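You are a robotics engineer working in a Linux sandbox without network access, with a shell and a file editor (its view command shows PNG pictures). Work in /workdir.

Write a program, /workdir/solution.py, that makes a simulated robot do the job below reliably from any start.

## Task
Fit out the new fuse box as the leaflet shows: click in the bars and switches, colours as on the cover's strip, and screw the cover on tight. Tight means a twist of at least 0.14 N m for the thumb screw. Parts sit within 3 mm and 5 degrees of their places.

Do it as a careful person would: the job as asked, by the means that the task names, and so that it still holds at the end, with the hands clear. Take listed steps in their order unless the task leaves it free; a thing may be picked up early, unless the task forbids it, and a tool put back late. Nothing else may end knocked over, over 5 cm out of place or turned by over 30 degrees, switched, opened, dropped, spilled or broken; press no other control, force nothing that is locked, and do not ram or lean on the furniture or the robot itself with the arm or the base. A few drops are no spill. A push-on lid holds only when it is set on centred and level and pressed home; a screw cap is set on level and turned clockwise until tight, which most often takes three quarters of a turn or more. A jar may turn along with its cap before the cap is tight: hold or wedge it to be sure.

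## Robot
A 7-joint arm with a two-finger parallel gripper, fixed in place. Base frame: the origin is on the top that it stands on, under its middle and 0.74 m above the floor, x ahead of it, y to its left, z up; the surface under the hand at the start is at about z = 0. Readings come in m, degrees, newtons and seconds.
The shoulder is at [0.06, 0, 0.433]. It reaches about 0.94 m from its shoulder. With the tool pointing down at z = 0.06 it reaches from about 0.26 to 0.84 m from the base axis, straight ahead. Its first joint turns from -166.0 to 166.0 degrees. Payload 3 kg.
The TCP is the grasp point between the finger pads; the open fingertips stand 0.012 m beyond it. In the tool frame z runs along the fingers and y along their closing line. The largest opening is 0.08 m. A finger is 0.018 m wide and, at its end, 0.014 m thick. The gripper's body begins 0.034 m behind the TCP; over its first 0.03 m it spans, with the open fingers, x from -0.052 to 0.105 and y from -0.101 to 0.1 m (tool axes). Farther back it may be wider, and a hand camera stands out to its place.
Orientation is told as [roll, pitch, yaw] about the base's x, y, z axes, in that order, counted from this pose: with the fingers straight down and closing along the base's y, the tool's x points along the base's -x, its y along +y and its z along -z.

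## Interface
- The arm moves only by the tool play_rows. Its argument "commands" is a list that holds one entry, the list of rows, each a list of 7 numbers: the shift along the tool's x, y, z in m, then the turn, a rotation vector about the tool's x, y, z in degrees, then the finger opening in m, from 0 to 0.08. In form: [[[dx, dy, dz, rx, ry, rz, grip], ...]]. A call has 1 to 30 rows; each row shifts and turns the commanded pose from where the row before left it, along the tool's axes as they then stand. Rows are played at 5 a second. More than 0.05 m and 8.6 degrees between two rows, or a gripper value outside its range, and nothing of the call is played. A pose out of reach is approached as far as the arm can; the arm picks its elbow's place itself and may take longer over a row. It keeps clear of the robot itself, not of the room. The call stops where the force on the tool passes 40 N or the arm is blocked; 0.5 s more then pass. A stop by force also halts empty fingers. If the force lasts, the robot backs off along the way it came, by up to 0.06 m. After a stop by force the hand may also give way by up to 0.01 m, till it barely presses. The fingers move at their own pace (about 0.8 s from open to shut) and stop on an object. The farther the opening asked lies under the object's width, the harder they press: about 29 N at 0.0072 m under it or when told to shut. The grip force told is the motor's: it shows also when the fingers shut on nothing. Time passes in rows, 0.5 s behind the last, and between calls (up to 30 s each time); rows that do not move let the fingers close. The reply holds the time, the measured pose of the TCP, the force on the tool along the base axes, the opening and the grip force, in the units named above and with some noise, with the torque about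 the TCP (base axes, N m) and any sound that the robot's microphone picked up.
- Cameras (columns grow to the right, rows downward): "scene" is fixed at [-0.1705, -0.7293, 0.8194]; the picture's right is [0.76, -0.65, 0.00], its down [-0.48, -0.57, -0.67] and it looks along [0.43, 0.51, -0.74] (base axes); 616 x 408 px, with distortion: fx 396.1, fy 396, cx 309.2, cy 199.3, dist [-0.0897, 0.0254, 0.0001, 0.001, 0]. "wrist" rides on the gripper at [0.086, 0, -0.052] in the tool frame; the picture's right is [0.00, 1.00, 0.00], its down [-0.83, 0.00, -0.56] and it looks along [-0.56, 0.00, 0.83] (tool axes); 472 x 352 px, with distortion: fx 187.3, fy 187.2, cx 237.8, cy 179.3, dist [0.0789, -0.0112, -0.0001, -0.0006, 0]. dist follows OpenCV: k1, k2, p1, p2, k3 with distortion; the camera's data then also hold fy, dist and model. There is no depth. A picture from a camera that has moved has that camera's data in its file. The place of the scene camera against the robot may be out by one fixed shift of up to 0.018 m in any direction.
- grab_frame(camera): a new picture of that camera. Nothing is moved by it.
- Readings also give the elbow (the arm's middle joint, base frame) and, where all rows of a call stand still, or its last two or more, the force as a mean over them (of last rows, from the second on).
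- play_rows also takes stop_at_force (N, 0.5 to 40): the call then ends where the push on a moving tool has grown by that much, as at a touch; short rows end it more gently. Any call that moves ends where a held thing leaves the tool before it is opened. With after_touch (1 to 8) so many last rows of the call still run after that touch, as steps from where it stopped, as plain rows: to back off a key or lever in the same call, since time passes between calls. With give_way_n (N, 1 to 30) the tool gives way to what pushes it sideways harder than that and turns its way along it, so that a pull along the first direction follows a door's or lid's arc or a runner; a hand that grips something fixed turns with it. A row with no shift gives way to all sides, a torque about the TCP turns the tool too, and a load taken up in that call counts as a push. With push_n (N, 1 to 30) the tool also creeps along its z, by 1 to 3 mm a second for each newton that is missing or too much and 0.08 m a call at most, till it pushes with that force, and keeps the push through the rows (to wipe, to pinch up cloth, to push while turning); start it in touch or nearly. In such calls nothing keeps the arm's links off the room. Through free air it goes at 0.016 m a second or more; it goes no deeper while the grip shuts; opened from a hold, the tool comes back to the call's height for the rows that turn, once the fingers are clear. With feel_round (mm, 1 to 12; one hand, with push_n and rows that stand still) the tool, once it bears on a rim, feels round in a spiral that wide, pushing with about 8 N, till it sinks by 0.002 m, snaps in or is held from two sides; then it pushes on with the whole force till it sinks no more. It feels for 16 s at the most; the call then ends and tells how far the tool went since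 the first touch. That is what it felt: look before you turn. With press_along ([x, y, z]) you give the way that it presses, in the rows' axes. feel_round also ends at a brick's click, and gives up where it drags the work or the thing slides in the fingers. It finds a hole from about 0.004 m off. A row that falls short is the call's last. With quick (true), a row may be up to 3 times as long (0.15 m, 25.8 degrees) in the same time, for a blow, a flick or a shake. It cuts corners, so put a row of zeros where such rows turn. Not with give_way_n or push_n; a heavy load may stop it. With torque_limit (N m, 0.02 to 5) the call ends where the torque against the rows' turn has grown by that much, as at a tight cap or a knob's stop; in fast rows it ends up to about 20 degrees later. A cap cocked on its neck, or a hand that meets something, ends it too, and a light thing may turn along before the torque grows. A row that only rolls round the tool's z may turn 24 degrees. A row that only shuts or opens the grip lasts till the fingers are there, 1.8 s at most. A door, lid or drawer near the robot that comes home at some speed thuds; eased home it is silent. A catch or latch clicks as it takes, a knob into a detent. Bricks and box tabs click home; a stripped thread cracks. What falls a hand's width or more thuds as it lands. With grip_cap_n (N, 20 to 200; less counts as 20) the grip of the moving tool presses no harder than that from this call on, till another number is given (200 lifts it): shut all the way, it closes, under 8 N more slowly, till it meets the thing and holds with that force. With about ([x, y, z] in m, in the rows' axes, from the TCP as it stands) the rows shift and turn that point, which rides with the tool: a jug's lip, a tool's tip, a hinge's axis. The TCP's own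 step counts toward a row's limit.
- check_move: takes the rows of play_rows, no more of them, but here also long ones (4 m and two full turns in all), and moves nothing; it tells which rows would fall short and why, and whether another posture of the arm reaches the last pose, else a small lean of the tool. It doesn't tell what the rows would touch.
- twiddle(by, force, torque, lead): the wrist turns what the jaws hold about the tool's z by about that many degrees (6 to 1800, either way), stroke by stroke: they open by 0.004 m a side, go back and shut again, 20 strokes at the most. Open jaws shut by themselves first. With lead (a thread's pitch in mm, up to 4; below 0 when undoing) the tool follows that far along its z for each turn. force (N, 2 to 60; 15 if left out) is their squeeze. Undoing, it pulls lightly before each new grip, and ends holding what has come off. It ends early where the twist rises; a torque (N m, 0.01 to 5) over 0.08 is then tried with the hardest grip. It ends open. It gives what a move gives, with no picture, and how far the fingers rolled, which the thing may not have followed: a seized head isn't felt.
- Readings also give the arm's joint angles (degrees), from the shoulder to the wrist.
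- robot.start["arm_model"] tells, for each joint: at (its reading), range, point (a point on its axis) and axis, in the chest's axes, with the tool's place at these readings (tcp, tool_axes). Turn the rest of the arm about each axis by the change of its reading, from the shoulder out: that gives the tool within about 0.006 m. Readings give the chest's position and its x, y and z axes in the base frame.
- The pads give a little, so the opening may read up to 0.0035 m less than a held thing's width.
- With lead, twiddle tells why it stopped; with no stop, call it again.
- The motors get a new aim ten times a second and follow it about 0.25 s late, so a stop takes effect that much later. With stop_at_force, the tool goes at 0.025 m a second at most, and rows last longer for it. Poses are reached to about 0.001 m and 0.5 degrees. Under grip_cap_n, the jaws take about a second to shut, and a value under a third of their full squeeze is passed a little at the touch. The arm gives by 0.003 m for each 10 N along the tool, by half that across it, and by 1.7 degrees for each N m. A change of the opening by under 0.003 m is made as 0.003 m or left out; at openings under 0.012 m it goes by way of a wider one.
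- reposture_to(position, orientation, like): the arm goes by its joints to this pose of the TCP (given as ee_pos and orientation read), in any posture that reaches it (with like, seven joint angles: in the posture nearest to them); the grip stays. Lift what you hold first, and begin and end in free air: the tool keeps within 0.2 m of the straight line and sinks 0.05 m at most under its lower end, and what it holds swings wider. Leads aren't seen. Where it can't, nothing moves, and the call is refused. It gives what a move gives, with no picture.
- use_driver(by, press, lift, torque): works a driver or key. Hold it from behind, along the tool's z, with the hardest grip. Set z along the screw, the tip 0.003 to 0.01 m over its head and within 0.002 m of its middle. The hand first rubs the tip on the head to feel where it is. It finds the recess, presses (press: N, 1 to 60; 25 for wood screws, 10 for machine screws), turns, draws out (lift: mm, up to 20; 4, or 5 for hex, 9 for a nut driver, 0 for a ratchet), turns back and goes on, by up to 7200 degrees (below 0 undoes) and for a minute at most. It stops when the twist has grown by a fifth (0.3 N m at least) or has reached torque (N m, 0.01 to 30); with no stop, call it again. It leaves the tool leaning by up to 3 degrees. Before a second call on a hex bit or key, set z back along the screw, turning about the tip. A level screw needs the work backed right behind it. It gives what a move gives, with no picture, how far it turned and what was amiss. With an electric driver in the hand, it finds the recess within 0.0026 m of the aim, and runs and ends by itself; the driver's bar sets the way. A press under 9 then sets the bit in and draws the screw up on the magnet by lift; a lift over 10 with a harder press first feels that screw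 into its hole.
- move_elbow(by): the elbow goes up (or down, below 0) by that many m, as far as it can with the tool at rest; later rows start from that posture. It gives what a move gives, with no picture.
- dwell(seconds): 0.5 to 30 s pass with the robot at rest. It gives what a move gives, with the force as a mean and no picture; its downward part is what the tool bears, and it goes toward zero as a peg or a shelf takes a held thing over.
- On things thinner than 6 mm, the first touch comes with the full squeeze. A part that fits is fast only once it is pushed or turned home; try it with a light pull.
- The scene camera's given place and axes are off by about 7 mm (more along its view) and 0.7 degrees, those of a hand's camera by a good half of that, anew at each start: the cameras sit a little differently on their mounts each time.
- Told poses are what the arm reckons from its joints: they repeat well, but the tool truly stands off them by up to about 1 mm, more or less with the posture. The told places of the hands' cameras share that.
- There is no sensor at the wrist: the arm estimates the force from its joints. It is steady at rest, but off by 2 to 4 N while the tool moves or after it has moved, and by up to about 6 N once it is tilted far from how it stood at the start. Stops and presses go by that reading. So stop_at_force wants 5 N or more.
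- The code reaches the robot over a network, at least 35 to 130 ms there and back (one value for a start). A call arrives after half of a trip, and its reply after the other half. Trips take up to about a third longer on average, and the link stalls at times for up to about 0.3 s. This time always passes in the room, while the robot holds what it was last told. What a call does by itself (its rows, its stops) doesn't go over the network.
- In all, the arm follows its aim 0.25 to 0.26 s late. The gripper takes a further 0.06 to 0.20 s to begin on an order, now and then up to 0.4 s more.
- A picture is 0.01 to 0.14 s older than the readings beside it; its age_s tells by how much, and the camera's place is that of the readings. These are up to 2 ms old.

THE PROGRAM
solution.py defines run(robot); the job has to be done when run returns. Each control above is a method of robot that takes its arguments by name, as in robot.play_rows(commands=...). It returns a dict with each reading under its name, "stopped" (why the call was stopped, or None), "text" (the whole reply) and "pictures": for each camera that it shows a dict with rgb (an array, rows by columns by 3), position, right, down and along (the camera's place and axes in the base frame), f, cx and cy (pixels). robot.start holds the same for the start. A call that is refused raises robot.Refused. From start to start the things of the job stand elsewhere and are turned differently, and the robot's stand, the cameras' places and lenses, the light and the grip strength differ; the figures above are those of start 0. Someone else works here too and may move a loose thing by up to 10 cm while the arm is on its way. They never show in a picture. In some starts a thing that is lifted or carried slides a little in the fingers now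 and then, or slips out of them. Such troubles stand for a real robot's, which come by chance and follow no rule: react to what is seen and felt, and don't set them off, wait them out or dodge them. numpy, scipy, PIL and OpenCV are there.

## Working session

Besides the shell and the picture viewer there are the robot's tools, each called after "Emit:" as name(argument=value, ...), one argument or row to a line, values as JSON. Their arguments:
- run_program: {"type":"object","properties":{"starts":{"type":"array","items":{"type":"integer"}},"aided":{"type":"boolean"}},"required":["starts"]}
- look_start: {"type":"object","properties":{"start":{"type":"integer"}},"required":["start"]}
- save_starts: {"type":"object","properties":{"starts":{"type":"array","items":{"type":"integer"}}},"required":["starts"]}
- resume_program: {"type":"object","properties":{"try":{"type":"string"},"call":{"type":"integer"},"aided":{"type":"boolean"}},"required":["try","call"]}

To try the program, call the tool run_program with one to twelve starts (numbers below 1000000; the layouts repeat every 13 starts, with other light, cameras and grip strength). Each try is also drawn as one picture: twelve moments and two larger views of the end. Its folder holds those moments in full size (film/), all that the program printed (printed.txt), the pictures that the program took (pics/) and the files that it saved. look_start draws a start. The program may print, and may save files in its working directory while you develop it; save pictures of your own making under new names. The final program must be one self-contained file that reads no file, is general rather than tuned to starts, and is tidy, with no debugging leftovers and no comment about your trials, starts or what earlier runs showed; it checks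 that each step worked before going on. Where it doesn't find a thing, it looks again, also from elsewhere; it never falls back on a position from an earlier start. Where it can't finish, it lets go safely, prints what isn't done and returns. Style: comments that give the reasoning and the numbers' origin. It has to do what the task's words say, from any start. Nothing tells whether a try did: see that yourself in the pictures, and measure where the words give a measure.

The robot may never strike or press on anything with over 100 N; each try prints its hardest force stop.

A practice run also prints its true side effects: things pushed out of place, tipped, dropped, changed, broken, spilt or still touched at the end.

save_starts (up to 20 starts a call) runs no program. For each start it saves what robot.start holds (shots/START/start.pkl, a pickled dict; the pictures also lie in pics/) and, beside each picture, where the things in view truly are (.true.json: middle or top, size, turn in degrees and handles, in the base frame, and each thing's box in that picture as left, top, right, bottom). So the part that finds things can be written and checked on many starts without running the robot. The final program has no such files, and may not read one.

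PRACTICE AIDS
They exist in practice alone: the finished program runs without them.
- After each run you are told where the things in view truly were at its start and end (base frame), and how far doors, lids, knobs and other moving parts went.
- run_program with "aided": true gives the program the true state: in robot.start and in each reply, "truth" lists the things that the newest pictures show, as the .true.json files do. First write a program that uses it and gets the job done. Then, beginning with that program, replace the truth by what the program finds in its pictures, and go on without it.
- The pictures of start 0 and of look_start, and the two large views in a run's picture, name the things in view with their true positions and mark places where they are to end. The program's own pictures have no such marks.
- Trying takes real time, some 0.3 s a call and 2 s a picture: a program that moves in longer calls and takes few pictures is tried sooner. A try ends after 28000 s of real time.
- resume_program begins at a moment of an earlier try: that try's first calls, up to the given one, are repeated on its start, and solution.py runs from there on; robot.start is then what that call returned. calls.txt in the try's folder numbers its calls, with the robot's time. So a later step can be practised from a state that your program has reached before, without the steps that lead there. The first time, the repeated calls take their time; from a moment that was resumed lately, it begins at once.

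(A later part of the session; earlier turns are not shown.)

```bash
cd /workdir; dev/lg 025_start32 260 | tail -24 | head -12; echo; for s in 26 28 30 33 34 35 36; do echo "== $s"; dev/lg 025_start$s 170 | grep -B3 'TROUBLE\|SHORT\|NO CLICK\| pop' | grep -v '^--\|refresh box\|hold\|push_n.: \(2\|26\|30\|18\)}' ; done | cut -c1-190
```

```text
 543 grasp thumb screw@[443.7 -337 8 0 0 83.3] 
 543 NO REACH
 543 make_way thumb screw@[443.7 -337 8 0 0 83.3] [292.5 -145.2 69.1 0 0.2 -92.8]
 543 set_aside thumb screw@[443.7 -337 8 0 0 83.3] [292.5 -145.2 69.1 0 0.2 -92.8] []
 543 TROUBLE there is no way to move the thumb screw to a free spot
 544 fit_screw -133.00
 544 grasp thumb screw@[443.7 -337 8 0 0 83.3] 
 544 NO REACH
 544 make_way thumb screw@[443.7 -337 8 0 0 83.3] [292.5 -145.2 69.1 0 0.2 -92.8]
 544 set_aside thumb screw@[443.7 -337 8 0 0 83.3] [292.5 -145.2 69.1 0 0.2 -92.8] []
 544 TROUBLE there is no way to move the thumb screw to a free spot
 545 fit_screw -133.00

== 26
 289 > {'saf': 9} [376.7 105.3 45.7] F [1.4, 1.4, 0.4] w 17.0 
 290 grip [-119.2 84 45.8 0.5 -0.1 -180 ] w 2.9 q [47.6, 37.4, -12.2, 144.6, 98.1, 7.3, -149.2]
 291 > {'saf': 30} [455.3 161.9 42.8] F [-1.9, -1.0, -0.9] w 3.7 
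 291 SHORT [457.9 164.1 45.9 125.8 -128.6 0 ] [455.3 161.9 42.8 124.4 -129.7 0 ] [53.3, 41.5, -18.8, 135.5, 69.3, 13.2, -117.5] clock: 542.0 ee_pos: [0.4553, 0.1619, 0.04
 321 NO CLICK [57.9 59.5 18.7 -0.4 -0.2 0.9]
 354 NO CLICK [-55 58.9 20.6 0.4 -0.1 1.3]
 373 NO CLICK [-60.9 59.7 19.5 0.2 0.2 0.3]
 390 NO CLICK [-60.7 60.5 18.4 -0.1 -0.1 -1.2]
 390 TROUBLE the earth bar does not click in
== 28
 141 grasp wide switch@[362.4 77.3 0 0 0 -136.7] 
 145 refresh wide switch False [(0.16, 256), (0.13, 287)] moved [0 0 0 0 0 0.]
 145 TROUBLE the wide switch is not as it seemed
 418 grip [-1.2 -0.8 59.5 0.3 -0.6 -180 ] w 44.8 q [-25.3, 33.0, 6.8, 150.2, -125.2, 4.7, 48.0]
 418 bring [-99 0 30.5 0 0 0 ] -2 23
 418 untwist
 419 SHORT [479.9 -9 400 86.8 -157.5 -0.2] [323.4 -5.8 260.2 86.7 -157.4 -0.1] [89.9, 9.3, -96.9, 149.4, -163.0, -33.1, 100.8] clock: 739.8 ee_pos: [0.3234, -0.0058, 0.26
 420 CHECK would fall short: row 3, 4, 5, 6, 7, 8, 9, 10, 11, 12, 13, 14, 15, 16, 17, 18, 19 (row 3: joint 5, 6 at its end (1 is at the shoulder); short by 0.019 m and 1.
 420 untwist
 421 SHORT [479.9 -9.2 400 86.7 -157.4 -0.1] [323 -5.7 261.6 -86.8 157.5 -0.4] [93.4, 9.6, -100.6, 149.8, -162.6, -32.9, 100.3] clock: 741.2 ee_pos: [0.323, -0.0057, 0.26
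 422 CHECK would fall short: row 3, 4, 5, 6, 7, 8, 9, 10, 11, 12, 13, 14, 15, 16, 17, 18, 19, 20 (row 3: joint 5, 6 at its end (1 is at the shoulder); short by 0.008 m an
 422 TROUBLE the breaker does not get to its place
 423 put_down breaker@[383.3 -67.3 0 0 0 -122.3]
 423 untwist
 424 SHORT [479.9 -9.1 400 -86.8 157.5 -0.4] [322.9 -5.8 262.8 -86.6 157.3 -0.9] [97.9, 8.9, -104.5, 150.0, -164.2, -32.6, 102.2] clock: 743.3 ee_pos: [0.3229, -0.0058, 0
 425 CHECK would fall short: row 4, 5 (row 4: joint 5, 6 at its end (1 is at the shoulder); short by 0.009 m and 2.0 degrees; another posture of the arm reaches the last 
 425 untwist
 426 SHORT [479.9 -9.3 400 -86.6 157.3 -0.9] [322.9 -5.7 264.2 -86.6 157.3 -0.9] [98.9, 9.3, -105.8, 150.0, -163.7, -32.9, 101.6] clock: 744.6 ee_pos: [0.3229, -0.0057, 0
 427 CHECK would fall short: row 4, 5 (row 4: joint 5, 6 at its end (1 is at the shoulder); short by 0.01 m and 2.0 degrees; another posture of the arm reaches the last p
 427 put_down breaker@[383.3 -67.3 0 0 0 -77.3]
 427 untwist
 428 SHORT [479.9 -9.1 400 -86.6 157.3 -0.9] [322.5 -5.7 265.3 -86.4 156.9 -1.4] [101.1, 10.2, -108.3, 150.5, -162.4, -32.8, 100.1] clock: 746.0 ee_pos: [0.3225, -0.0057,
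 429 CHECK would fall short: row 3, 4, 5, 6, 7, 8, 9, 10, 11, 12, 13 (row 3: joint 5, 6 at its end (1 is at the shoulder); short by 0.009 m and 1.0 degrees; another postu
 429 untwist
 430 SHORT [479.9 -9.1 400 -86.4 156.9 -1.4] [322.5 -5.8 267.2 -86.4 156.9 -1.4] [104.6, 9.2, -111.2, 150.3, -164.5, -32.8, 102.6] clock: 747.3 ee_pos: [0.3225, -0.0058, 
 431 CHECK would fall short: row 3, 4, 5, 6, 7, 8, 9, 10, 11, 12, 13 (row 3: joint 5, 6 at its end (1 is at the shoulder); short by 0.01 m and 1.0 degrees; another postur
 431 put_down breaker@[383.3 -67.3 0 0 0 -167.3]
 431 untwist
 432 SHORT [479.9 -9.3 400 -86.4 156.9 -1.4] [322.4 -6 268 -86.2 156.6 -0.9] [105.4, 9.2, -112.6, 150.4, -163.7, -32.9, 101.3] clock: 748.6 ee_pos: [0.3224, -0.006, 0.268
 433 CHECK would fall short: row 3, 4, 5, 6, 7, 8, 9, 10, 11, 12, 13 (row 3: joint 5, 6 at its end (1 is at the shoulder); short by 0.01 m and 1.0 degrees; another postur
 433 untwist
 434 SHORT [479.9 -9.6 400 -86.2 156.6 -0.9] [322.4 -5.8 268.8 -86.1 156.3 -1.4] [106.8, 10.1, -114.3, 150.8, -162.5, -32.8, 99.8] clock: 750.0 ee_pos: [0.3224, -0.0058, 
 435 CHECK would fall short: row 3, 4, 5, 6, 7, 8, 9, 10, 11, 12, 13 (row 3: joint 5, 6 at its end (1 is at the shoulder); short by 0.01 m and 1.0 degrees; another postur
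 435 put_down breaker@[413.3 -7.3 0 0 0 -122.3]
 435 untwist
 436 SHORT [479.9 -9.3 400 -86.1 156.3 -1.4] [322.2 -5.9 269.4 -86.1 156.3 -1.5] [107.0, 10.3, -114.6, 150.8, -162.3, -32.9, 99.6] clock: 751.3 ee_pos: [0.3222, -0.0059, 
 437 CHECK would fall short: row 4, 5, 6 (row 4: joint 5, 6 at its end (1 is at the shoulder); short by 0.035 m and 1.0 degrees; another posture of the arm reaches the la
 437 untwist
 438 SHORT [479.9 -9.4 400 -86.1 156.3 -1.5] [322.3 -5.7 270 -86.1 156.3 -1.4] [108.9, 9.8, -116.1, 150.8, -163.3, -32.9, 100.9] clock: 752.7 ee_pos: [0.3223, -0.0057, 0.
 439 CHECK would fall short: row 4, 5, 6 (row 4: joint 5, 6 at its end (1 is at the shoulder); short by 0.035 m and 1.0 degrees; another posture of the arm reaches the la
 439 put_down breaker@[413.3 -7.3 0 0 0 -77.3]
 439 untwist
 440 SHORT [479.9 -9.1 400 -86.1 156.3 -1.4] [321 -5.5 270.7 -86.1 156.3 -1.5] [109.4, 10.3, -116.8, 151.0, -162.7, -33.1, 100.2] clock: 754.0 ee_pos: [0.321, -0.0055, 0.
 441 CHECK would fall short: row 3, 4, 5, 6, 7, 8, 9, 10, 11, 12, 13 (row 3: joint 5, 6 at its end (1 is at the shoulder); short by 0.02 m and 0.0 degrees; another postur
 441 untwist
 442 SHORT [479.9 -8.8 400 -86.1 156.3 -1.5] [320.9 -5.3 271.3 -85.9 156.1 -2 ] [113.4, 9.8, -120.3, 151.1, -164.0, -32.6, 101.7] clock: 755.4 ee_pos: [0.3209, -0.0053, 0
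 443 CHECK would fall short: row 3, 4, 5, 6, 7, 8, 9, 10, 11, 12, 13 (row 3: joint 5, 6 at its end (1 is at the shoulder); short by 0.02 m and 0.0 degrees; another postur
 443 put_down breaker@[413.3 -7.3 0 0 0 -167.3]
 443 untwist
 444 SHORT [479.9 -8.5 400 -85.9 156.1 -2 ] [321.1 -5.5 272.3 -85.9 156 -1.9] [113.6, 10.1, -120.6, 151.2, -163.6, -32.8, 101.3] clock: 756.9 ee_pos: [0.3211, -0.0055, 0.
 445 CHECK would fall short: row 3, 4, 5, 6, 7, 8, 9, 10, 11, 12, 13, 14 (row 3: joint 5, 6 at its end (1 is at the shoulder); short by 0.02 m and 0.0 degrees; another po
 445 untwist
 446 SHORT [479.9 -8.8 400 -85.9 156 -1.9] [321.1 -5.6 272.2 -85.9 156 -1.9] [113.6, 10.1, -120.7, 151.2, -163.6, -32.8, 101.3] clock: 758.2 ee_pos: [0.3211, -0.0056, 0.2
 447 CHECK would fall short: row 3, 4, 5, 6, 7, 8, 9, 10, 11, 12, 13, 14 (row 3: joint 5, 6 at its end (1 is at the shoulder); short by 0.02 m and 0.0 degrees; another po
 447 put_down breaker@[413.3 22.7 0 0 0 -122.3]
 447 untwist
 448 SHORT [479.9 -9 400 -85.9 156 -1.9] [320.9 -6.3 273.2 -85.9 156 -1.9] [113.8, 10.4, -121.1, 151.2, -163.3, -33.0, 100.8] clock: 759.5 ee_pos: [0.3209, -0.0063, 0.273
 449 CHECK would fall short: row 4, 5, 6, 7 (row 4: joint 5, 6 at its end (1 is at the shoulder); short by 0.022 m and 1.0 degrees; another posture of the arm reaches the
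 449 untwist
 450 SHORT [479.9 -10.1 400 -85.9 156 -1.9] [320.7 -6.1 274 -85.7 155.7 -2.5] [114.6, 11.1, -122.3, 151.6, -162.3, -32.8, 99.6] clock: 760.8 ee_pos: [0.3207, -0.0061, 0.2
 451 CHECK would fall short: row 4, 5, 6, 7 (row 4: joint 5, 6 at its end (1 is at the shoulder); short by 0.022 m and 1.0 degrees; another posture of the arm reaches the
 451 put_down breaker@[413.3 22.7 0 0 0 -167.3]
 451 untwist
 452 SHORT [479.9 -9.8 400 -85.7 155.7 -2.5] [320.7 -6 274.6 -85.9 155.7 -2.4] [117.5, 10.3, -124.5, 151.4, -164.1, -32.7, 101.7] clock: 762.2 ee_pos: [0.3207, -0.006, 0.
 453 CHECK would fall short: row 3, 4, 5, 6, 7, 8, 9, 10, 11, 12, 13, 14 (row 3: joint 5, 6 at its end (1 is at the shoulder); short by 0.02 m and 0.0 degrees; another po
 453 untwist
 454 SHORT [479.9 -9.7 400 -85.9 155.7 -2.4] [320.7 -6 275.3 -85.7 155.7 -2.5] [117.6, 10.6, -124.8, 151.4, -163.8, -32.9, 101.4] clock: 763.5 ee_pos: [0.3207, -0.006, 0.
 455 CHECK would fall short: row 3, 4, 5, 6, 7, 8, 9, 10, 11, 12, 13, 14 (row 3: joint 5, 6 at its end (1 is at the shoulder); short by 0.02 m and 0.0 degrees; another po
 455 put_down breaker@[413.3 -37.3 0 0 0 -122.3]
 455 untwist
 456 SHORT [479.9 -9.7 400 -85.7 155.7 -2.5] [320.5 -6.1 276.2 -85.7 155.7 -2.5] [117.7, 10.7, -124.9, 151.4, -163.6, -33.0, 101.2] clock: 764.9 ee_pos: [0.3205, -0.0061,
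 457 CHECK would fall short: row 4, 5, 6, 7 (row 4: joint 5, 6 at its end (1 is at the shoulder); short by 0.022 m and 1.0 degrees; another posture of the arm reaches the
 457 untwist
 458 SHORT [479.9 -9.8 400 -85.7 155.7 -2.5] [320.5 -6.1 276.1 -85.7 155.7 -2.5] [117.7, 10.7, -124.9, 151.4, -163.6, -33.0, 101.2] clock: 766.2 ee_pos: [0.3205, -0.0061,
 459 CHECK would fall short: row 4, 5, 6, 7 (row 4: joint 5, 6 at its end (1 is at the shoulder); short by 0.022 m and 1.0 degrees; another posture of the arm reaches the
 459 put_down breaker@[413.3 -37.3 0 0 0 -77.3]
 459 untwist
 460 SHORT [479.9 -9.8 400 -85.7 155.7 -2.5] [320.2 -6.1 277.1 -85.4 155.1 -2.4] [118.8, 11.5, -127.0, 152.0, -161.9, -32.9, 98.8] clock: 767.5 ee_pos: [0.3202, -0.0061, 
 461 CHECK would fall short: row 3, 4, 5, 6, 7, 8, 9, 10, 11, 12, 13 (row 3: joint 5, 6 at its end (1 is at the shoulder); short by 0.02 m and 0.0 degrees; another postur
 461 untwist
 462 SHORT [479.9 -9.8 400 -85.4 155.1 -2.4] [320.4 -6 277.8 -85.4 155.1 -2.4] [120.9, 11.1, -128.7, 151.9, -163.0, -32.9, 100.1] clock: 768.9 ee_pos: [0.3204, -0.006, 0.
 467 set_aside breaker@[324.1 -6.8 1.8 4 -2.4 -122.2] [605.2 284.1 30.7 0 0.1 -137.3] []
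 467 grasp breaker@[324.1 -6.8 1.8 4 -2.4 -122.2] [[[0 0.7 38 124.7 -124.7 5.4],17.70,31.70],[[0 0.7 38 124.7 124.7 -5.4],17.70,31.70],[[0 1.4 37.9 122 -122 10.7],17.70,3
 467 untwist
 468 SHORT [479.9 -8.6 400 -85.5 155.1 -2.6] [401.2 -6.9 262.5 -85.1 154.6 -3.4] [47.0, 10.8, -53.3, 137.5, -163.7, -32.9, 103.5] clock: 787.5 ee_pos: [0.4012, -0.0069, 0
 508 NO CLICK [-101.3 -0.7 35 0.3 0.5 0.5]
== 30
 53 grasp cover@[198.2 317.4 0 0 0 -71.8] 
 59 > {'saf': 9} [147.4 437.7 46 ] F [-1.5, 1.9, -1.3] w 54.7 STOP touch
 59 TROUBLE the fingers met something on the way down to the cover
 60 grasp cover@[198 317.2 0 0 0 -71.9] 
 64 refresh cover False [(0.16, 677), (0.19, 696), (0.16, 654), (0.16, 716), (0.15, 635)] moved [0 0 0 0 0 0.]
 64 TROUBLE the cover is not as it seemed
 279 > {'saf': 9} [349.7 9.9 165.4] F [-0.2, -0.7, -3.7] w 44.8 
 279 SHORT [348.7 10 111 117.8 -136 0.1] [349.7 9.9 165.4 117.6 -136 0 ] [-63.3, 2.0, 59.4, 173.7, -18.7, 5.6, -67.0] clock: 539.8 ee_pos: [0.3497, 0.0099, 0.1654] orient
 279 untwist
 280 SHORT [479.8 14.3 400 117.6 -136 0 ] [349.7 9.9 165.4 117.6 -136 0 ] [-63.3, 2.0, 59.4, 173.7, -18.7, 5.6, -67.0] clock: 541.0 ee_pos: [0.3497, 0.0099, 0.1654] orien
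 538 fit_screw -133.00
 538 grasp thumb screw@[475.6 -153.2 8 0 0 84.4] 
 538 untwist
 539 SHORT [450.6 154.3 400 117.6 -136 -0.4] [315.9 100.8 226.2 117.5 -135.9 -0.5] [153.5, 35.5, -113.1, 173.6, 59.1, 38.8, -98.6] clock: 997.9 ee_pos: [0.3159, 0.1008, 0
 633 === step 20 clock 1283.0 cpu 216
 634 tighten 133.00
 634 untwist
 635 SHORT [476.6 -53.1 400 -134.9 119.1 0.5] [341.3 -35.9 158.8 134.8 -119.1 -0.5] [-52.9, 3.5, 36.9, 173.7, -27.5, 4.3, -85.8] clock: 1285.5 ee_pos: [0.3413, -0.0359, 0
== 33
 90 find_again box@[251.6 -33.4 -0.8 -0.1 0.1 -80.4]
 91 CHECK would fall short: row 27, 28 (row 27: the arm would meet the robot's body; short by 0.043 m and 0.0 degrees; another posture of the arm reaches the last pose)
 91 untwist
 92 SHORT [451.5 152.2 400 137.5 -116.1 0.3] [313.6 97.9 150.8 137.5 -116 0.3] [-0.4, 5.2, 8.7, 173.7, -43.3, 1.5, -48.1] clock: 205.4 ee_pos: [0.3136, 0.0979, 0.1508] or
 182 > {'saf': 9} [282.1 158.9 69.8] F [-0.2, -0.1, -0.5] w 30.0 
 183 grip [-133.2 -0.1 69.7 0 0 179.9] w 16.0 q [18.2, 32.6, 24.6, 165.9, 39.6, -20.6, -109.4]
 184 > {'saf': 30} [264.9 310.8 70.4] F [-0.8, -1.8, -0.4] w 0.0 STOP the held thing left the tool; the commanded pose is now the measured one 
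 184 TROUBLE the box is not in the fingers
 229 grip [0.5 -0.5 25.2 0 0.3 179.9] w 11.2 q [27.6, 45.2, 4.1, 125.4, -16.7, 10.1, -54.5]
 229 bring [60 60 17.5 0 0 0 ] 0 8
 232 > {} [481.7 289.9 132.8] F [0.3, 0.0, 0.2] w 0.0 STOP the held thing left the tool; the commanded pose is now the measured one 
 232 TROUBLE the neutral bar is not in the fingers
 548 put_down breaker@[188.2 -318 0 0 0 -134.3]
 549 CHECK would fall short: row 7, 8, 9, 10, 11, 12, 13, 14 (row 7: joint 5, 6 at its end (1 is at the shoulder); short by 0.01 m and 0.0 degrees; another posture of the
 549 untwist
 550 SHORT [166.7 -406.2 400 -123.4 126.1 5.3] [128.4 -258.1 233.3 -123.4 126.7 5.3] [-30.4, 10.6, -50.4, 146.1, -163.7, -32.7, -3.3] clock: 1012.2 ee_pos: [0.1284, -0.25
 551 set_aside breaker@[127.6 -257.2 172.4 -0.3 0 -91.6] [308.1 227.3 30.7 0 0 -74.3] []
 551 grasp breaker@[127.6 -257.2 172.4 -0.3 0 -91.6] [[[0 2.1 37.7 119.3 -119.3 15.7],17.70,31.70],[[0 1.4 37.9 122 -122 10.7],17.70,31.70],[[0 2.7 37.5 116.4 -116.4 20.5
 551 untwist
 552 SHORT [167.6 -406 400 -123.4 126.7 5.3] [128.4 -258.1 235.9 -123.4 126.6 5.2] [-30.0, 10.1, -50.7, 146.1, -164.4, -33.0, -2.7] clock: 1014.4 ee_pos: [0.1284, -0.2581
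 553 CHECK would fall short: row 2, 3, 4, 5, 6, 7, 8, 9, 10, 11, 12, 13, 16, 17 (row 2: joint 5, 6 at its end (1 is at the shoulder); short by 0.074 m and 0.0 degrees; an
 553 untwist
 554 SHORT [167.6 -406 400 -123.4 126.6 5.2] [128.2 -258 236.9 -123.6 126.6 4.1] [-29.1, 9.2, -51.7, 146.6, -164.8, -32.5, -2.4] clock: 1015.7 ee_pos: [0.1282, -0.258, 0.
 555 CHECK would fall short: row 2, 3, 4, 5, 6, 7, 8, 9, 10, 11, 12, 13, 16, 17 (row 2: joint 5, 6 at its end (1 is at the shoulder); short by 0.074 m and 0.0 degrees; an
 555 untwist
 556 SHORT [167.3 -406.1 400 -123.6 126.6 4.1] [128 -257.9 238.4 -123.5 126.8 4.1] [-27.6, 9.1, -53.2, 146.6, -164.8, -32.7, -2.4] clock: 1017.0 ee_pos: [0.128, -0.2579, 
 557 CHECK would fall short: row 2, 3, 4, 5, 6, 7, 8, 9, 10, 11, 12, 13 (row 2: joint 5, 6 at its end (1 is at the shoulder); short by 0.037 m and 0.0 degrees; another po
 557 untwist
 558 SHORT [167.1 -406.1 400 -123.5 126.8 4.1] [128.3 -256.6 239.7 -123.5 126.8 4.1] [-25.9, 8.9, -54.8, 146.8, -164.8, -32.9, -2.3] clock: 1018.3 ee_pos: [0.1283, -0.256
 559 CHECK would fall short: row 2, 3, 4, 5, 6, 7, 8, 9, 10, 11, 12, 13 (row 2: joint 5, 6 at its end (1 is at the shoulder); short by 0.037 m and 0.0 degrees; another po
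 559 untwist
 560 SHORT [168 -405.9 400 -123.5 126.8 4.1] [128.2 -256.5 241.4 -123.8 127.1 3.8] [-21.8, 8.7, -58.8, 147.1, -164.8, -32.7, -2.2] clock: 1019.7 ee_pos: [0.1282, -0.2565,
 561 CHECK would fall short: row 2, 3, 4, 5, 6, 7, 8, 9, 10, 11, 12, 13, 15, 16, 17 (row 2: joint 5, 6 at its end (1 is at the shoulder); short by 0.077 m and 0.0 degrees
< truncated lines 164-413 >
...7.7 0.1] [127.9 -255.2 254.5 -124.6 127.7 0.1] [4.0, 6.9, -85.2, 148.8, -164.8, -32.5, -2.7] clock: 1131.3 ee_pos: [0.1279, -0.2552, 0
 725 CHECK would fall short: row 2, 3, 4, 5, 6, 7, 8, 9, 10, 11, 12, 13, 14, 15, 16 (row 2: joint 5, 6 at its end (1 is at the shoulder); short by 0.079 m and 1.0 degrees
 725 untwist
 726 SHORT [168 -405.9 400 -124.6 127.7 0.1] [127.9 -255.2 254.4 -124.6 127.7 0.1] [4.0, 6.9, -85.2, 148.8, -164.8, -32.5, -2.7] clock: 1132.6 ee_pos: [0.1279, -0.2552, 0
 727 CHECK would fall short: row 2, 3, 4, 5, 6, 7, 8, 9, 10, 11, 12, 13, 14, 15, 16 (row 2: joint 5, 6 at its end (1 is at the shoulder); short by 0.079 m and 1.0 degrees
 727 NO REACH
 727 TROUBLE there is no way to move the breaker to a free spot
 728 put_down breaker@[187.9 -315.8 0 0 0 -136.6]
 728 untwist
 729 SHORT [168 -405.9 400 -124.6 127.7 0.1] [127.9 -255.2 254.4 -124.6 127.7 0.1] [4.0, 6.9, -85.2, 148.8, -164.8, -32.5, -2.7] clock: 1134.7 ee_pos: [0.1279, -0.2552, 0
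 730 CHECK would fall short: row 3, 4, 5, 6, 7, 8, 9, 10, 11, 12, 13 (row 3: joint 5, 6 at its end (1 is at the shoulder); short by 0.018 m and 1.0 degrees; another postu
 730 untwist
 731 SHORT [168 -405.9 400 -124.6 127.7 0.1] [127.9 -255.2 254.5 -124.6 127.7 0.1] [4.0, 6.9, -85.2, 148.8, -164.8, -32.5, -2.7] clock: 1136.0 ee_pos: [0.1279, -0.2552, 0
 732 CHECK would fall short: row 3, 4, 5, 6, 7, 8, 9, 10, 11, 12, 13 (row 3: joint 5, 6 at its end (1 is at the shoulder); short by 0.018 m and 1.0 degrees; another postu
 732 put_down breaker@[217.9 -315.8 0 0 0 -91.6]
 732 untwist
 733 SHORT [168 -405.9 400 -124.6 127.7 0.1] [127.9 -255.2 254.5 -124.6 127.7 0.1] [4.0, 6.9, -85.2, 148.8, -164.8, -32.5, -2.7] clock: 1137.4 ee_pos: [0.1279, -0.2552, 0
 734 CHECK would fall short: row 4, 5, 6, 7 (row 4: joint 5, 6 at its end (1 is at the shoulder); short by 0.023 m and 2.0 degrees; another posture of the arm reaches the
 734 untwist
 735 SHORT [168 -405.9 400 -124.6 127.7 0.1] [127.9 -255.2 254.5 -124.6 127.7 0.1] [4.0, 6.9, -85.2, 148.8, -164.8, -32.5, -2.7] clock: 1138.7 ee_pos: [0.1279, -0.2552, 0
 736 CHECK would fall short: row 4, 5, 6, 7 (row 4: joint 5, 6 at its end (1 is at the shoulder); short by 0.023 m and 2.0 degrees; another posture of the arm reaches the
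 736 put_down breaker@[217.9 -315.8 0 0 0 -136.6]
 736 untwist
 737 SHORT [168 -405.9 400 -124.6 127.7 0.1] [127.9 -255.2 254.5 -124.6 127.7 0.1] [4.0, 6.9, -85.2, 148.8, -164.8, -32.5, -2.7] clock: 1140.0 ee_pos: [0.1279, -0.2552, 0
 738 CHECK would fall short: row 3, 4, 5, 6, 7, 8, 9, 10, 11, 12, 13 (row 3: joint 5, 6 at its end (1 is at the shoulder); short by 0.018 m and 1.0 degrees; another postu
 738 untwist
 739 SHORT [168 -405.9 400 -124.6 127.7 0.1] [127.9 -255.2 254.5 -124.6 127.7 0.1] [4.0, 6.9, -85.2, 148.8, -164.8, -32.5, -2.7] clock: 1141.3 ee_pos: [0.1279, -0.2552, 0
 740 CHECK would fall short: row 3, 4, 5, 6, 7, 8, 9, 10, 11, 12, 13 (row 3: joint 5, 6 at its end (1 is at the shoulder); short by 0.018 m and 1.0 degrees; another postu
 740 put_down breaker@[127.9 -375.8 0 0 0 -91.6]
 740 untwist
 741 SHORT [168 -405.9 400 -124.6 127.7 0.1] [127.9 -255.2 254.5 -124.6 127.7 0.1] [4.0, 6.9, -85.2, 148.8, -164.8, -32.5, -2.7] clock: 1142.6 ee_pos: [0.1279, -0.2552, 0
 742 CHECK would fall short: row 4, 5, 6, 7, 8, 9, 10 (row 4: joint 5, 6 at its end (1 is at the shoulder); short by 0.03 m and 2.0 degrees; another posture of the arm re
 742 untwist
 743 SHORT [168 -405.9 400 -124.6 127.7 0.1] [127.9 -255.2 254.5 -124.6 127.7 0.1] [4.0, 6.9, -85.2, 148.8, -164.8, -32.5, -2.7] clock: 1144.0 ee_pos: [0.1279, -0.2552, 0
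 744 CHECK would fall short: row 4, 5, 6, 7, 8, 9, 10 (row 4: joint 5, 6 at its end (1 is at the shoulder); short by 0.03 m and 2.0 degrees; another posture of the arm re
 744 put_down breaker@[247.9 -285.8 0 0 0 -91.6]
 744 untwist
 745 SHORT [168 -405.9 400 -124.6 127.7 0.1] [127.9 -255.2 254.5 -124.6 127.7 0.1] [4.0, 6.9, -85.2, 148.8, -164.8, -32.5, -2.7] clock: 1145.3 ee_pos: [0.1279, -0.2552, 0
 746 CHECK would fall short: row 4, 5, 6, 7 (row 4: joint 5, 6 at its end (1 is at the shoulder); short by 0.019 m and 2.0 degrees; another posture of the arm reaches the
 746 untwist
 747 SHORT [168 -405.9 400 -124.6 127.7 0.1] [127.9 -255.2 254.4 -124.6 127.7 0.1] [4.0, 6.9, -85.2, 148.8, -164.8, -32.5, -2.7] clock: 1146.6 ee_pos: [0.1279, -0.2552, 0
 748 CHECK would fall short: row 4, 5, 6, 7 (row 4: joint 5, 6 at its end (1 is at the shoulder); short by 0.019 m and 2.0 degrees; another posture of the arm reaches the
 748 put_down breaker@[247.9 -285.8 0 0 0 -46.6]
 748 untwist
 749 SHORT [168 -405.9 400 -124.6 127.7 0.1] [127.9 -255.2 254.4 -124.6 127.7 0.1] [4.0, 6.9, -85.2, 148.8, -164.8, -32.5, -2.7] clock: 1147.9 ee_pos: [0.1279, -0.2552, 0
 750 CHECK would fall short: row 3, 4, 5, 6, 7, 8, 9, 10, 11, 12, 13, 14 (row 3: joint 5, 6 at its end (1 is at the shoulder); short by 0.018 m and 1.0 degrees; another p
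 750 untwist
 751 SHORT [168 -405.9 400 -124.6 127.7 0.1] [127.9 -255.2 254.4 -124.6 127.7 0.1] [4.0, 6.9, -85.2, 148.8, -164.8, -32.5, -2.7] clock: 1149.2 ee_pos: [0.1279, -0.2552, 0
 752 CHECK would fall short: row 3, 4, 5, 6, 7, 8, 9, 10, 11, 12, 13, 14 (row 3: joint 5, 6 at its end (1 is at the shoulder); short by 0.018 m and 1.0 degrees; another p
 752 put_down breaker@[247.9 -285.8 0 0 0 -136.6]
 752 untwist
 753 SHORT [168 -405.9 400 -124.6 127.7 0.1] [127.9 -255.2 254.5 -124.6 127.7 0.1] [4.0, 6.9, -85.2, 148.8, -164.8, -32.5, -2.7] clock: 1150.5 ee_pos: [0.1279, -0.2552, 0
 754 CHECK would fall short: row 3, 4, 5, 6, 7, 8, 9, 10, 11, 12, 13 (row 3: joint 5, 6 at its end (1 is at the shoulder); short by 0.018 m and 1.0 degrees; another postu
 754 untwist
 755 SHORT [168 -405.9 400 -124.6 127.7 0.1] [127.9 -255.2 254.5 -124.6 127.7 0.1] [4.0, 6.9, -85.2, 148.8, -164.8, -32.5, -2.7] clock: 1151.9 ee_pos: [0.1279, -0.2552, 0
 756 CHECK would fall short: row 3, 4, 5, 6, 7, 8, 9, 10, 11, 12, 13 (row 3: joint 5, 6 at its end (1 is at the shoulder); short by 0.018 m and 1.0 degrees; another postu
 756 put_down breaker@[157.9 -375.8 0 0 0 -91.6]
 756 untwist
 757 SHORT [168 -405.9 400 -124.6 127.7 0.1] [127.9 -255.2 254.5 -124.6 127.7 0.1] [4.0, 6.9, -85.2, 148.8, -164.8, -32.5, -2.7] clock: 1153.2 ee_pos: [0.1279, -0.2552, 0
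 758 CHECK would fall short: row 4, 5, 6, 7, 8, 9, 10 (row 4: joint 5, 6 at its end (1 is at the shoulder); short by 0.031 m and 2.0 degrees; another posture of the arm r
 758 untwist
 759 SHORT [168 -405.9 400 -124.6 127.7 0.1] [127.9 -255.2 254.5 -124.6 127.7 0.1] [4.0, 6.9, -85.2, 148.8, -164.8, -32.5, -2.7] clock: 1154.5 ee_pos: [0.1279, -0.2552, 0
 760 CHECK would fall short: row 4, 5, 6, 7, 8, 9, 10 (row 4: joint 5, 6 at its end (1 is at the shoulder); short by 0.031 m and 2.0 degrees; another posture of the arm r
 760 put_down breaker@[97.9 -375.8 0 0 0 -91.6]
 760 untwist
 761 SHORT [168 -405.9 400 -124.6 127.7 0.1] [127.9 -255.2 254.5 -124.6 127.7 0.1] [4.0, 6.9, -85.2, 148.8, -164.8, -32.5, -2.7] clock: 1155.8 ee_pos: [0.1279, -0.2552, 0
 762 CHECK would fall short: row 4, 5, 6, 7, 8, 9, 10 (row 4: joint 5, 6 at its end (1 is at the shoulder); short by 0.03 m and 2.0 degrees; another posture of the arm re
 762 untwist
 763 SHORT [168 -405.9 400 -124.6 127.7 0.1] [127.9 -255.2 254.4 -124.6 127.7 0.1] [4.0, 6.9, -85.2, 148.8, -164.8, -32.5, -2.7] clock: 1157.2 ee_pos: [0.1279, -0.2552, 0
 764 CHECK would fall short: row 4, 5, 6, 7, 8, 9, 10 (row 4: joint 5, 6 at its end (1 is at the shoulder); short by 0.03 m and 2.0 degrees; another posture of the arm re
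 764 put_down breaker@[37.9 -345.8 0 0 0 -136.6]
 764 untwist
 765 SHORT [168 -405.9 400 -124.6 127.7 0.1] [127.9 -255.2 254.4 -124.6 127.7 0.1] [4.0, 6.9, -85.2, 148.8, -164.8, -32.5, -2.7] clock: 1158.5 ee_pos: [0.1279, -0.2552, 0
 766 CHECK would fall short: row 3, 4, 5, 6, 7, 8, 9, 10, 11, 12, 13, 14 (row 3: joint 5, 6 at its end (1 is at the shoulder); short by 0.018 m and 1.0 degrees; another p
 766 untwist
 767 SHORT [168 -405.9 400 -124.6 127.7 0.1] [127.9 -255.2 254.4 -124.6 127.7 0.1] [4.0, 6.9, -85.2, 148.8, -164.8, -32.5, -2.7] clock: 1159.8 ee_pos: [0.1279, -0.2552, 0
 772 set_aside breaker@[126.9 -258.5 0.9 -2 -3.7 -91.5] [308.1 227.3 30.7 0 0 -74.3] []
 772 grasp breaker@[126.9 -258.5 0.9 -2 -3.7 -91.5] [[[0.7 0 59.9 -179.3 0 15.7],45,59],[[0.3 0 60 -179.8 0 7.9],45,59],[[1 0 59.9 -178.5 0 23.5],45,59]] 
 772 untwist
 773 SHORT [165.8 -406.5 400 -124.6 127.7 0.2] [126.8 -255.8 255.8 -124.9 127.6 -0.6] [8.0, 7.5, -90.0, 149.2, -163.3, -32.5, -5.1] clock: 1175.7 ee_pos: [0.1268, -0.2558
 887 fit_screw -133.00
 887 grasp thumb screw@[438.9 -229.4 8 0 0 82 ] 
 887 untwist
 888 SHORT [403.8 241.2 400 143.2 -108.5 -0.3] [280.3 154.9 203.4 143.2 -108.5 -0.4] [162.1, 29.5, -105.8, 173.8, 64.1, 32.0, -111.9] clock: 1362.9 ee_pos: [0.2803, 0.154
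== 34
 320 grasp wide switch@[155.9 -259.1 0 0 0 -86.3] 
 321 CHECK would fall short: row 28 (row 28: joint 4 at its end (1 is at the shoulder); short by 0.016 m and 0.0 degrees; another posture of the arm reaches the last pose
 321 untwist
 322 SHORT [448.5 159.6 400 133.9 -120.3 -0.4] [325.2 109.1 249.2 -133.7 120.4 0.1] [160.6, 35.5, -123.5, 172.9, 49.3, 39.9, -106.3] clock: 619.2 ee_pos: [0.3252, 0.1091,
 326 set_aside wide switch@[155.9 -259.1 0 0 0 -86.3] [370.1 4.7 30.6 0 0 -84.2] []
 326 grasp wide switch@[155.9 -259.1 0 0 0 -86.3] [[[0 0 60 180 0 0.],45,59],[[0.3 0 60 -179.8 0 7.9],45,59],[[0.7 0 59.9 -179.3 0 15.7],45,59]] 
 330 refresh wide switch False [(0.15, 286), (0.14, 273)] moved [0 0 0 0 0 0.]
 330 TROUBLE the wide switch is not as it seemed
 631 fit_screw -133.00
 631 grasp thumb screw@[439.5 -179.5 8 0 0 115.6] 
 631 untwist
 632 SHORT [456.1 139.6 400 134 -120 -0.2] [315.3 89.9 213.8 133.7 -119.7 -0.2] [143.7, 43.5, -100.9, 172.7, 71.2, 45.6, -122.0] clock: 1134.2 ee_pos: [0.3153, 0.0899, 0.
== 35
 58 grasp cover@[183.2 343.3 0 0 0 -100 ] 
 62 refresh cover False [(0.12, 666), (0.14, 710), (0.1, 688), (0.09, 679), (0.09, 685)] moved [0 0 0 0 0 0.]
 62 TROUBLE the cover is not as it seemed
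 98 grasp earth bar@[439.4 101.9 0 0 0 -80.9] [[[0 -1.4 36.8 -116.4 -116.4 -20.5],74,80],[[0 -1.7 36.6 -113.4 -113.4 -25.1],74,80]] 
 104 > {'saf': 9} [438.4 100.8 88.6] F [-1.0, 0.2, 0.8] w 79.7 
 104 SHORT [437.9 100.5 36.8 -175.2 -13.9 -30.9] [438.4 100.8 88.6 -175.2 -14 -30.4] [24.5, 34.8, -8.5, 158.7, -3.4, -32.7, -167.6] clock: 241.6 ee_pos: [0.4384, 0.1008, 
 104 TROUBLE the fingers met something on the way down to the earth bar
 161 > {'saf': 9} [321.5 203.9 45.7] F [-1.3, 0.5, -0.5] w 16.9 
 162 grip [-120.1 83.3 45.8 -0.2 0 -179.9] w 2.9 q [72.0, 38.0, -16.6, 145.0, 100.4, 10.3, -137.5]
 163 > {'saf': 30} [389.5 308.4 42.8] F [-3.6, -3.5, -1.4] w 2.9 
 163 SHORT [391.2 311.5 45.9 -133.5 120.7 0 ] [389.5 308.4 42.8 132.6 -121.5 0 ] [77.0, 43.9, -22.9, 131.9, 67.6, 17.0, -101.6] clock: 354.6 ee_pos: [0.3895, 0.3084, 0.04
 268 fit_switch [purple,2,54.00]
 268 grasp wide switch@[347.3 -281 0 0 0 -103.3] 
 268 untwist
 269 SHORT [460.8 125.7 400 132.2 -122 -0.1] [323 83.3 258.5 -132 122 -0.5] [98.3, 8.2, -85.8, 147.4, -164.8, -32.5, 85.3] clock: 528.7 ee_pos: [0.323, 0.0833, 0.2585] or
 294 fit_switch [black,1,27.00]
 294 grasp breaker@[385.6 -397.4 0 0 0 -108 ] 
 294 untwist
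 295 SHORT [442.7 172.9 400 132.5 -121.8 0.4] [322.1 118.2 225.3 132.5 -121.8 0.3] [150.8, 36.2, -107.9, 171.4, 61.7, 39.5, -110.9] clock: 576.0 ee_pos: [0.3221, 0.1182, 
 342 === step 10 clock 656.2 cpu 165
 343 fit_switch [blue,1,-9.00]
 343 grasp breaker@[193.2 -531.6 0 0 0 -127.4] 
 346 SHORT [194.7 -529.6 120 79.8 -161.3 0 ] [191.1 -529.9 125.3 79.4 -161.1 0.8] [-71.4, 32.0, -4.0, 126.4, 5.2, 21.2, -132.2] clock: 663.3 ee_pos: [0.1911, -0.5299, 0.1
 346 TROUBLE the arm was stopped on its way
 419 NO CLICK [-45.4 0.6 29.2 0.2 0 -0.1]
 437 TROUBLE the breaker does not get to its place
 469 NO CLICK [-45.7 0.4 29.9 0.4 0.2 -0.3]
 507 NO CLICK [-62.9 0.2 29.9 0.2 0.1 -0.2]
 507 bring [-63 0 30.5 0 0 0 ] -2 23
 510 > {} [311 239.7 164.6] F [-1.2, 0.3, -1.9] w 44.7 HEARD pop 
 546 NO CLICK [-81.8 0.2 30.3 -0.1 0.3 0 ]
 587 NO CLICK [-99.6 0.4 49.4 0.1 0.1 0 ]
 626 fit_screw -133.00
 626 grasp thumb screw@[438 -184.8 8 0 0 83.4] 
 626 untwist
 627 SHORT [389.4 260.6 400 132.2 -121.8 0.3] [271.4 167.3 190.1 132.2 -121.8 0 ] [157.7, 28.3, -96.7, 172.5, 69.7, 30.2, -101.5] clock: 1151.6 ee_pos: [0.2714, 0.1673, 0
 715 === step 20 clock 1431.5 cpu 253
 716 tighten 133.00
 716 untwist
 717 SHORT [476.1 57.1 400 -159.4 83.3 0.2] [327.6 36.3 152.3 -159.4 83.3 0.4] [-25.3, 4.9, 19.4, 174.0, -43.7, 2.1, -87.0] clock: 1434.0 ee_pos: [0.3276, 0.0363, 0.1523]
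== 36
 219 grasp cover@[131.3 446.7 0 0 0 -65.7] 
 226 > {'saf': 9} [74.6 459.6 48.1] F [-0.1, 0.8, 1.9] w 24.0 
 227 TROUBLE the cover is not in the fingers
 281 > {'saf': 9} [397.3 177.1 45.6] F [1.2, 2.3, 1.9] w 17.0 
 282 grip [-120.2 83.5 45.8 0.1 0 179.9] w 2.9 q [27.4, 35.3, -0.6, 150.4, -4.3, -5.8, -55.1]
 283 > {'saf': 30} [437.3 231.6 42.4] F [-3.8, -3.3, -2.2] w 2.9 
 283 SHORT [441.5 234.5 45.9 -123.1 131.3 0.1] [437.3 231.6 42.4 122.8 -131.5 -0.1] [30.6, 38.1, 0.2, 140.0, -3.1, 2.1, -52.1] clock: 548.0 ee_pos: [0.4373, 0.2316, 0.042
 285 SHORT [437.3 231.6 120 122.8 -131.5 -0.1] [440.3 234.8 123.2 122.7 -131.5 0 ] [29.4, 23.4, 1.6, 145.0, -3.3, 11.7, -51.9] clock: 550.7 ee_pos: [0.4403, 0.2348, 0.123
 414 untwist
 416 > repostu {'position': [0.47164311406693704, 0.0833663399776833, 0.4], 'orientation': [-0.2000000000000003, -0.11875000000002442, 86.40000000000002], 'like': [11.448
 421 refresh breaker True [(0.76, 218), (0.97, 219)] moved [-0.9 0 0 0 0 179.6]
 421 TROUBLE the breaker is not as it seemed
 469 === step 10 clock 857.4 cpu 188
 470 fit_switch [blue,1,-9.00]
 470 grasp breaker@[321 -480.8 0 0 0 -90.4] 
 473 SHORT [321.1 -478.3 120 126.8 -127.8 0 ] [317.3 -478.4 123.5 126.4 -127.7 0.6] [-57.2, 32.1, -3.9, 126.7, 5.1, 20.9, -154.6] clock: 863.3 ee_pos: [0.3173, -0.4784, 0
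 473 TROUBLE the arm was stopped on its way
 625 grasp breaker@[194.8 -405.5 0 0 0 -91.9] 
 625 untwist
 627 > repostu {'position': [0.4113473983285778, 0.23011954651384936, 0.4], 'orientation': [-0.39679049487276835, 0.004700654705079003, 85.96743707363188], 'like': [33.22
 630 SHORT [194.8 -403 120 -125.1 129.4 0 ] [195.5 -405.1 123.9 125.3 -128.8 0 ] [56.5, -32.0, -138.8, 143.2, -62.5, 23.4, -115.0] clock: 1123.0 ee_pos: [0.1955, -0.4051,
 630 TROUBLE the arm was stopped on its way
 678 fit_screw -133.00
 678 grasp thumb screw@[436.3 -191.8 8 0 0 88.2] 
 678 untwist
 679 SHORT [441.7 175.1 400 122.6 -131.7 -0.3] [297.6 109.1 250.1 -122.7 131.6 0.1] [-60.5, 14.6, 94.1, 151.3, 152.5, -32.7, -208.7] clock: 1205.3 ee_pos: [0.2976, 0.1091
 769 === step 20 clock 1483.0 cpu 239
 770 tighten 133.00
 770 untwist
 771 SHORT [478.4 -36.4 400 -139.1 114 0.2] [333.9 -23.9 152.6 -139.1 114 0.2] [-32.4, 4.8, 16.1, 174.0, -36.5, 1.9, -81.2] clock: 1485.2 ee_pos: [0.3339, -0.0239, 0.1526
```

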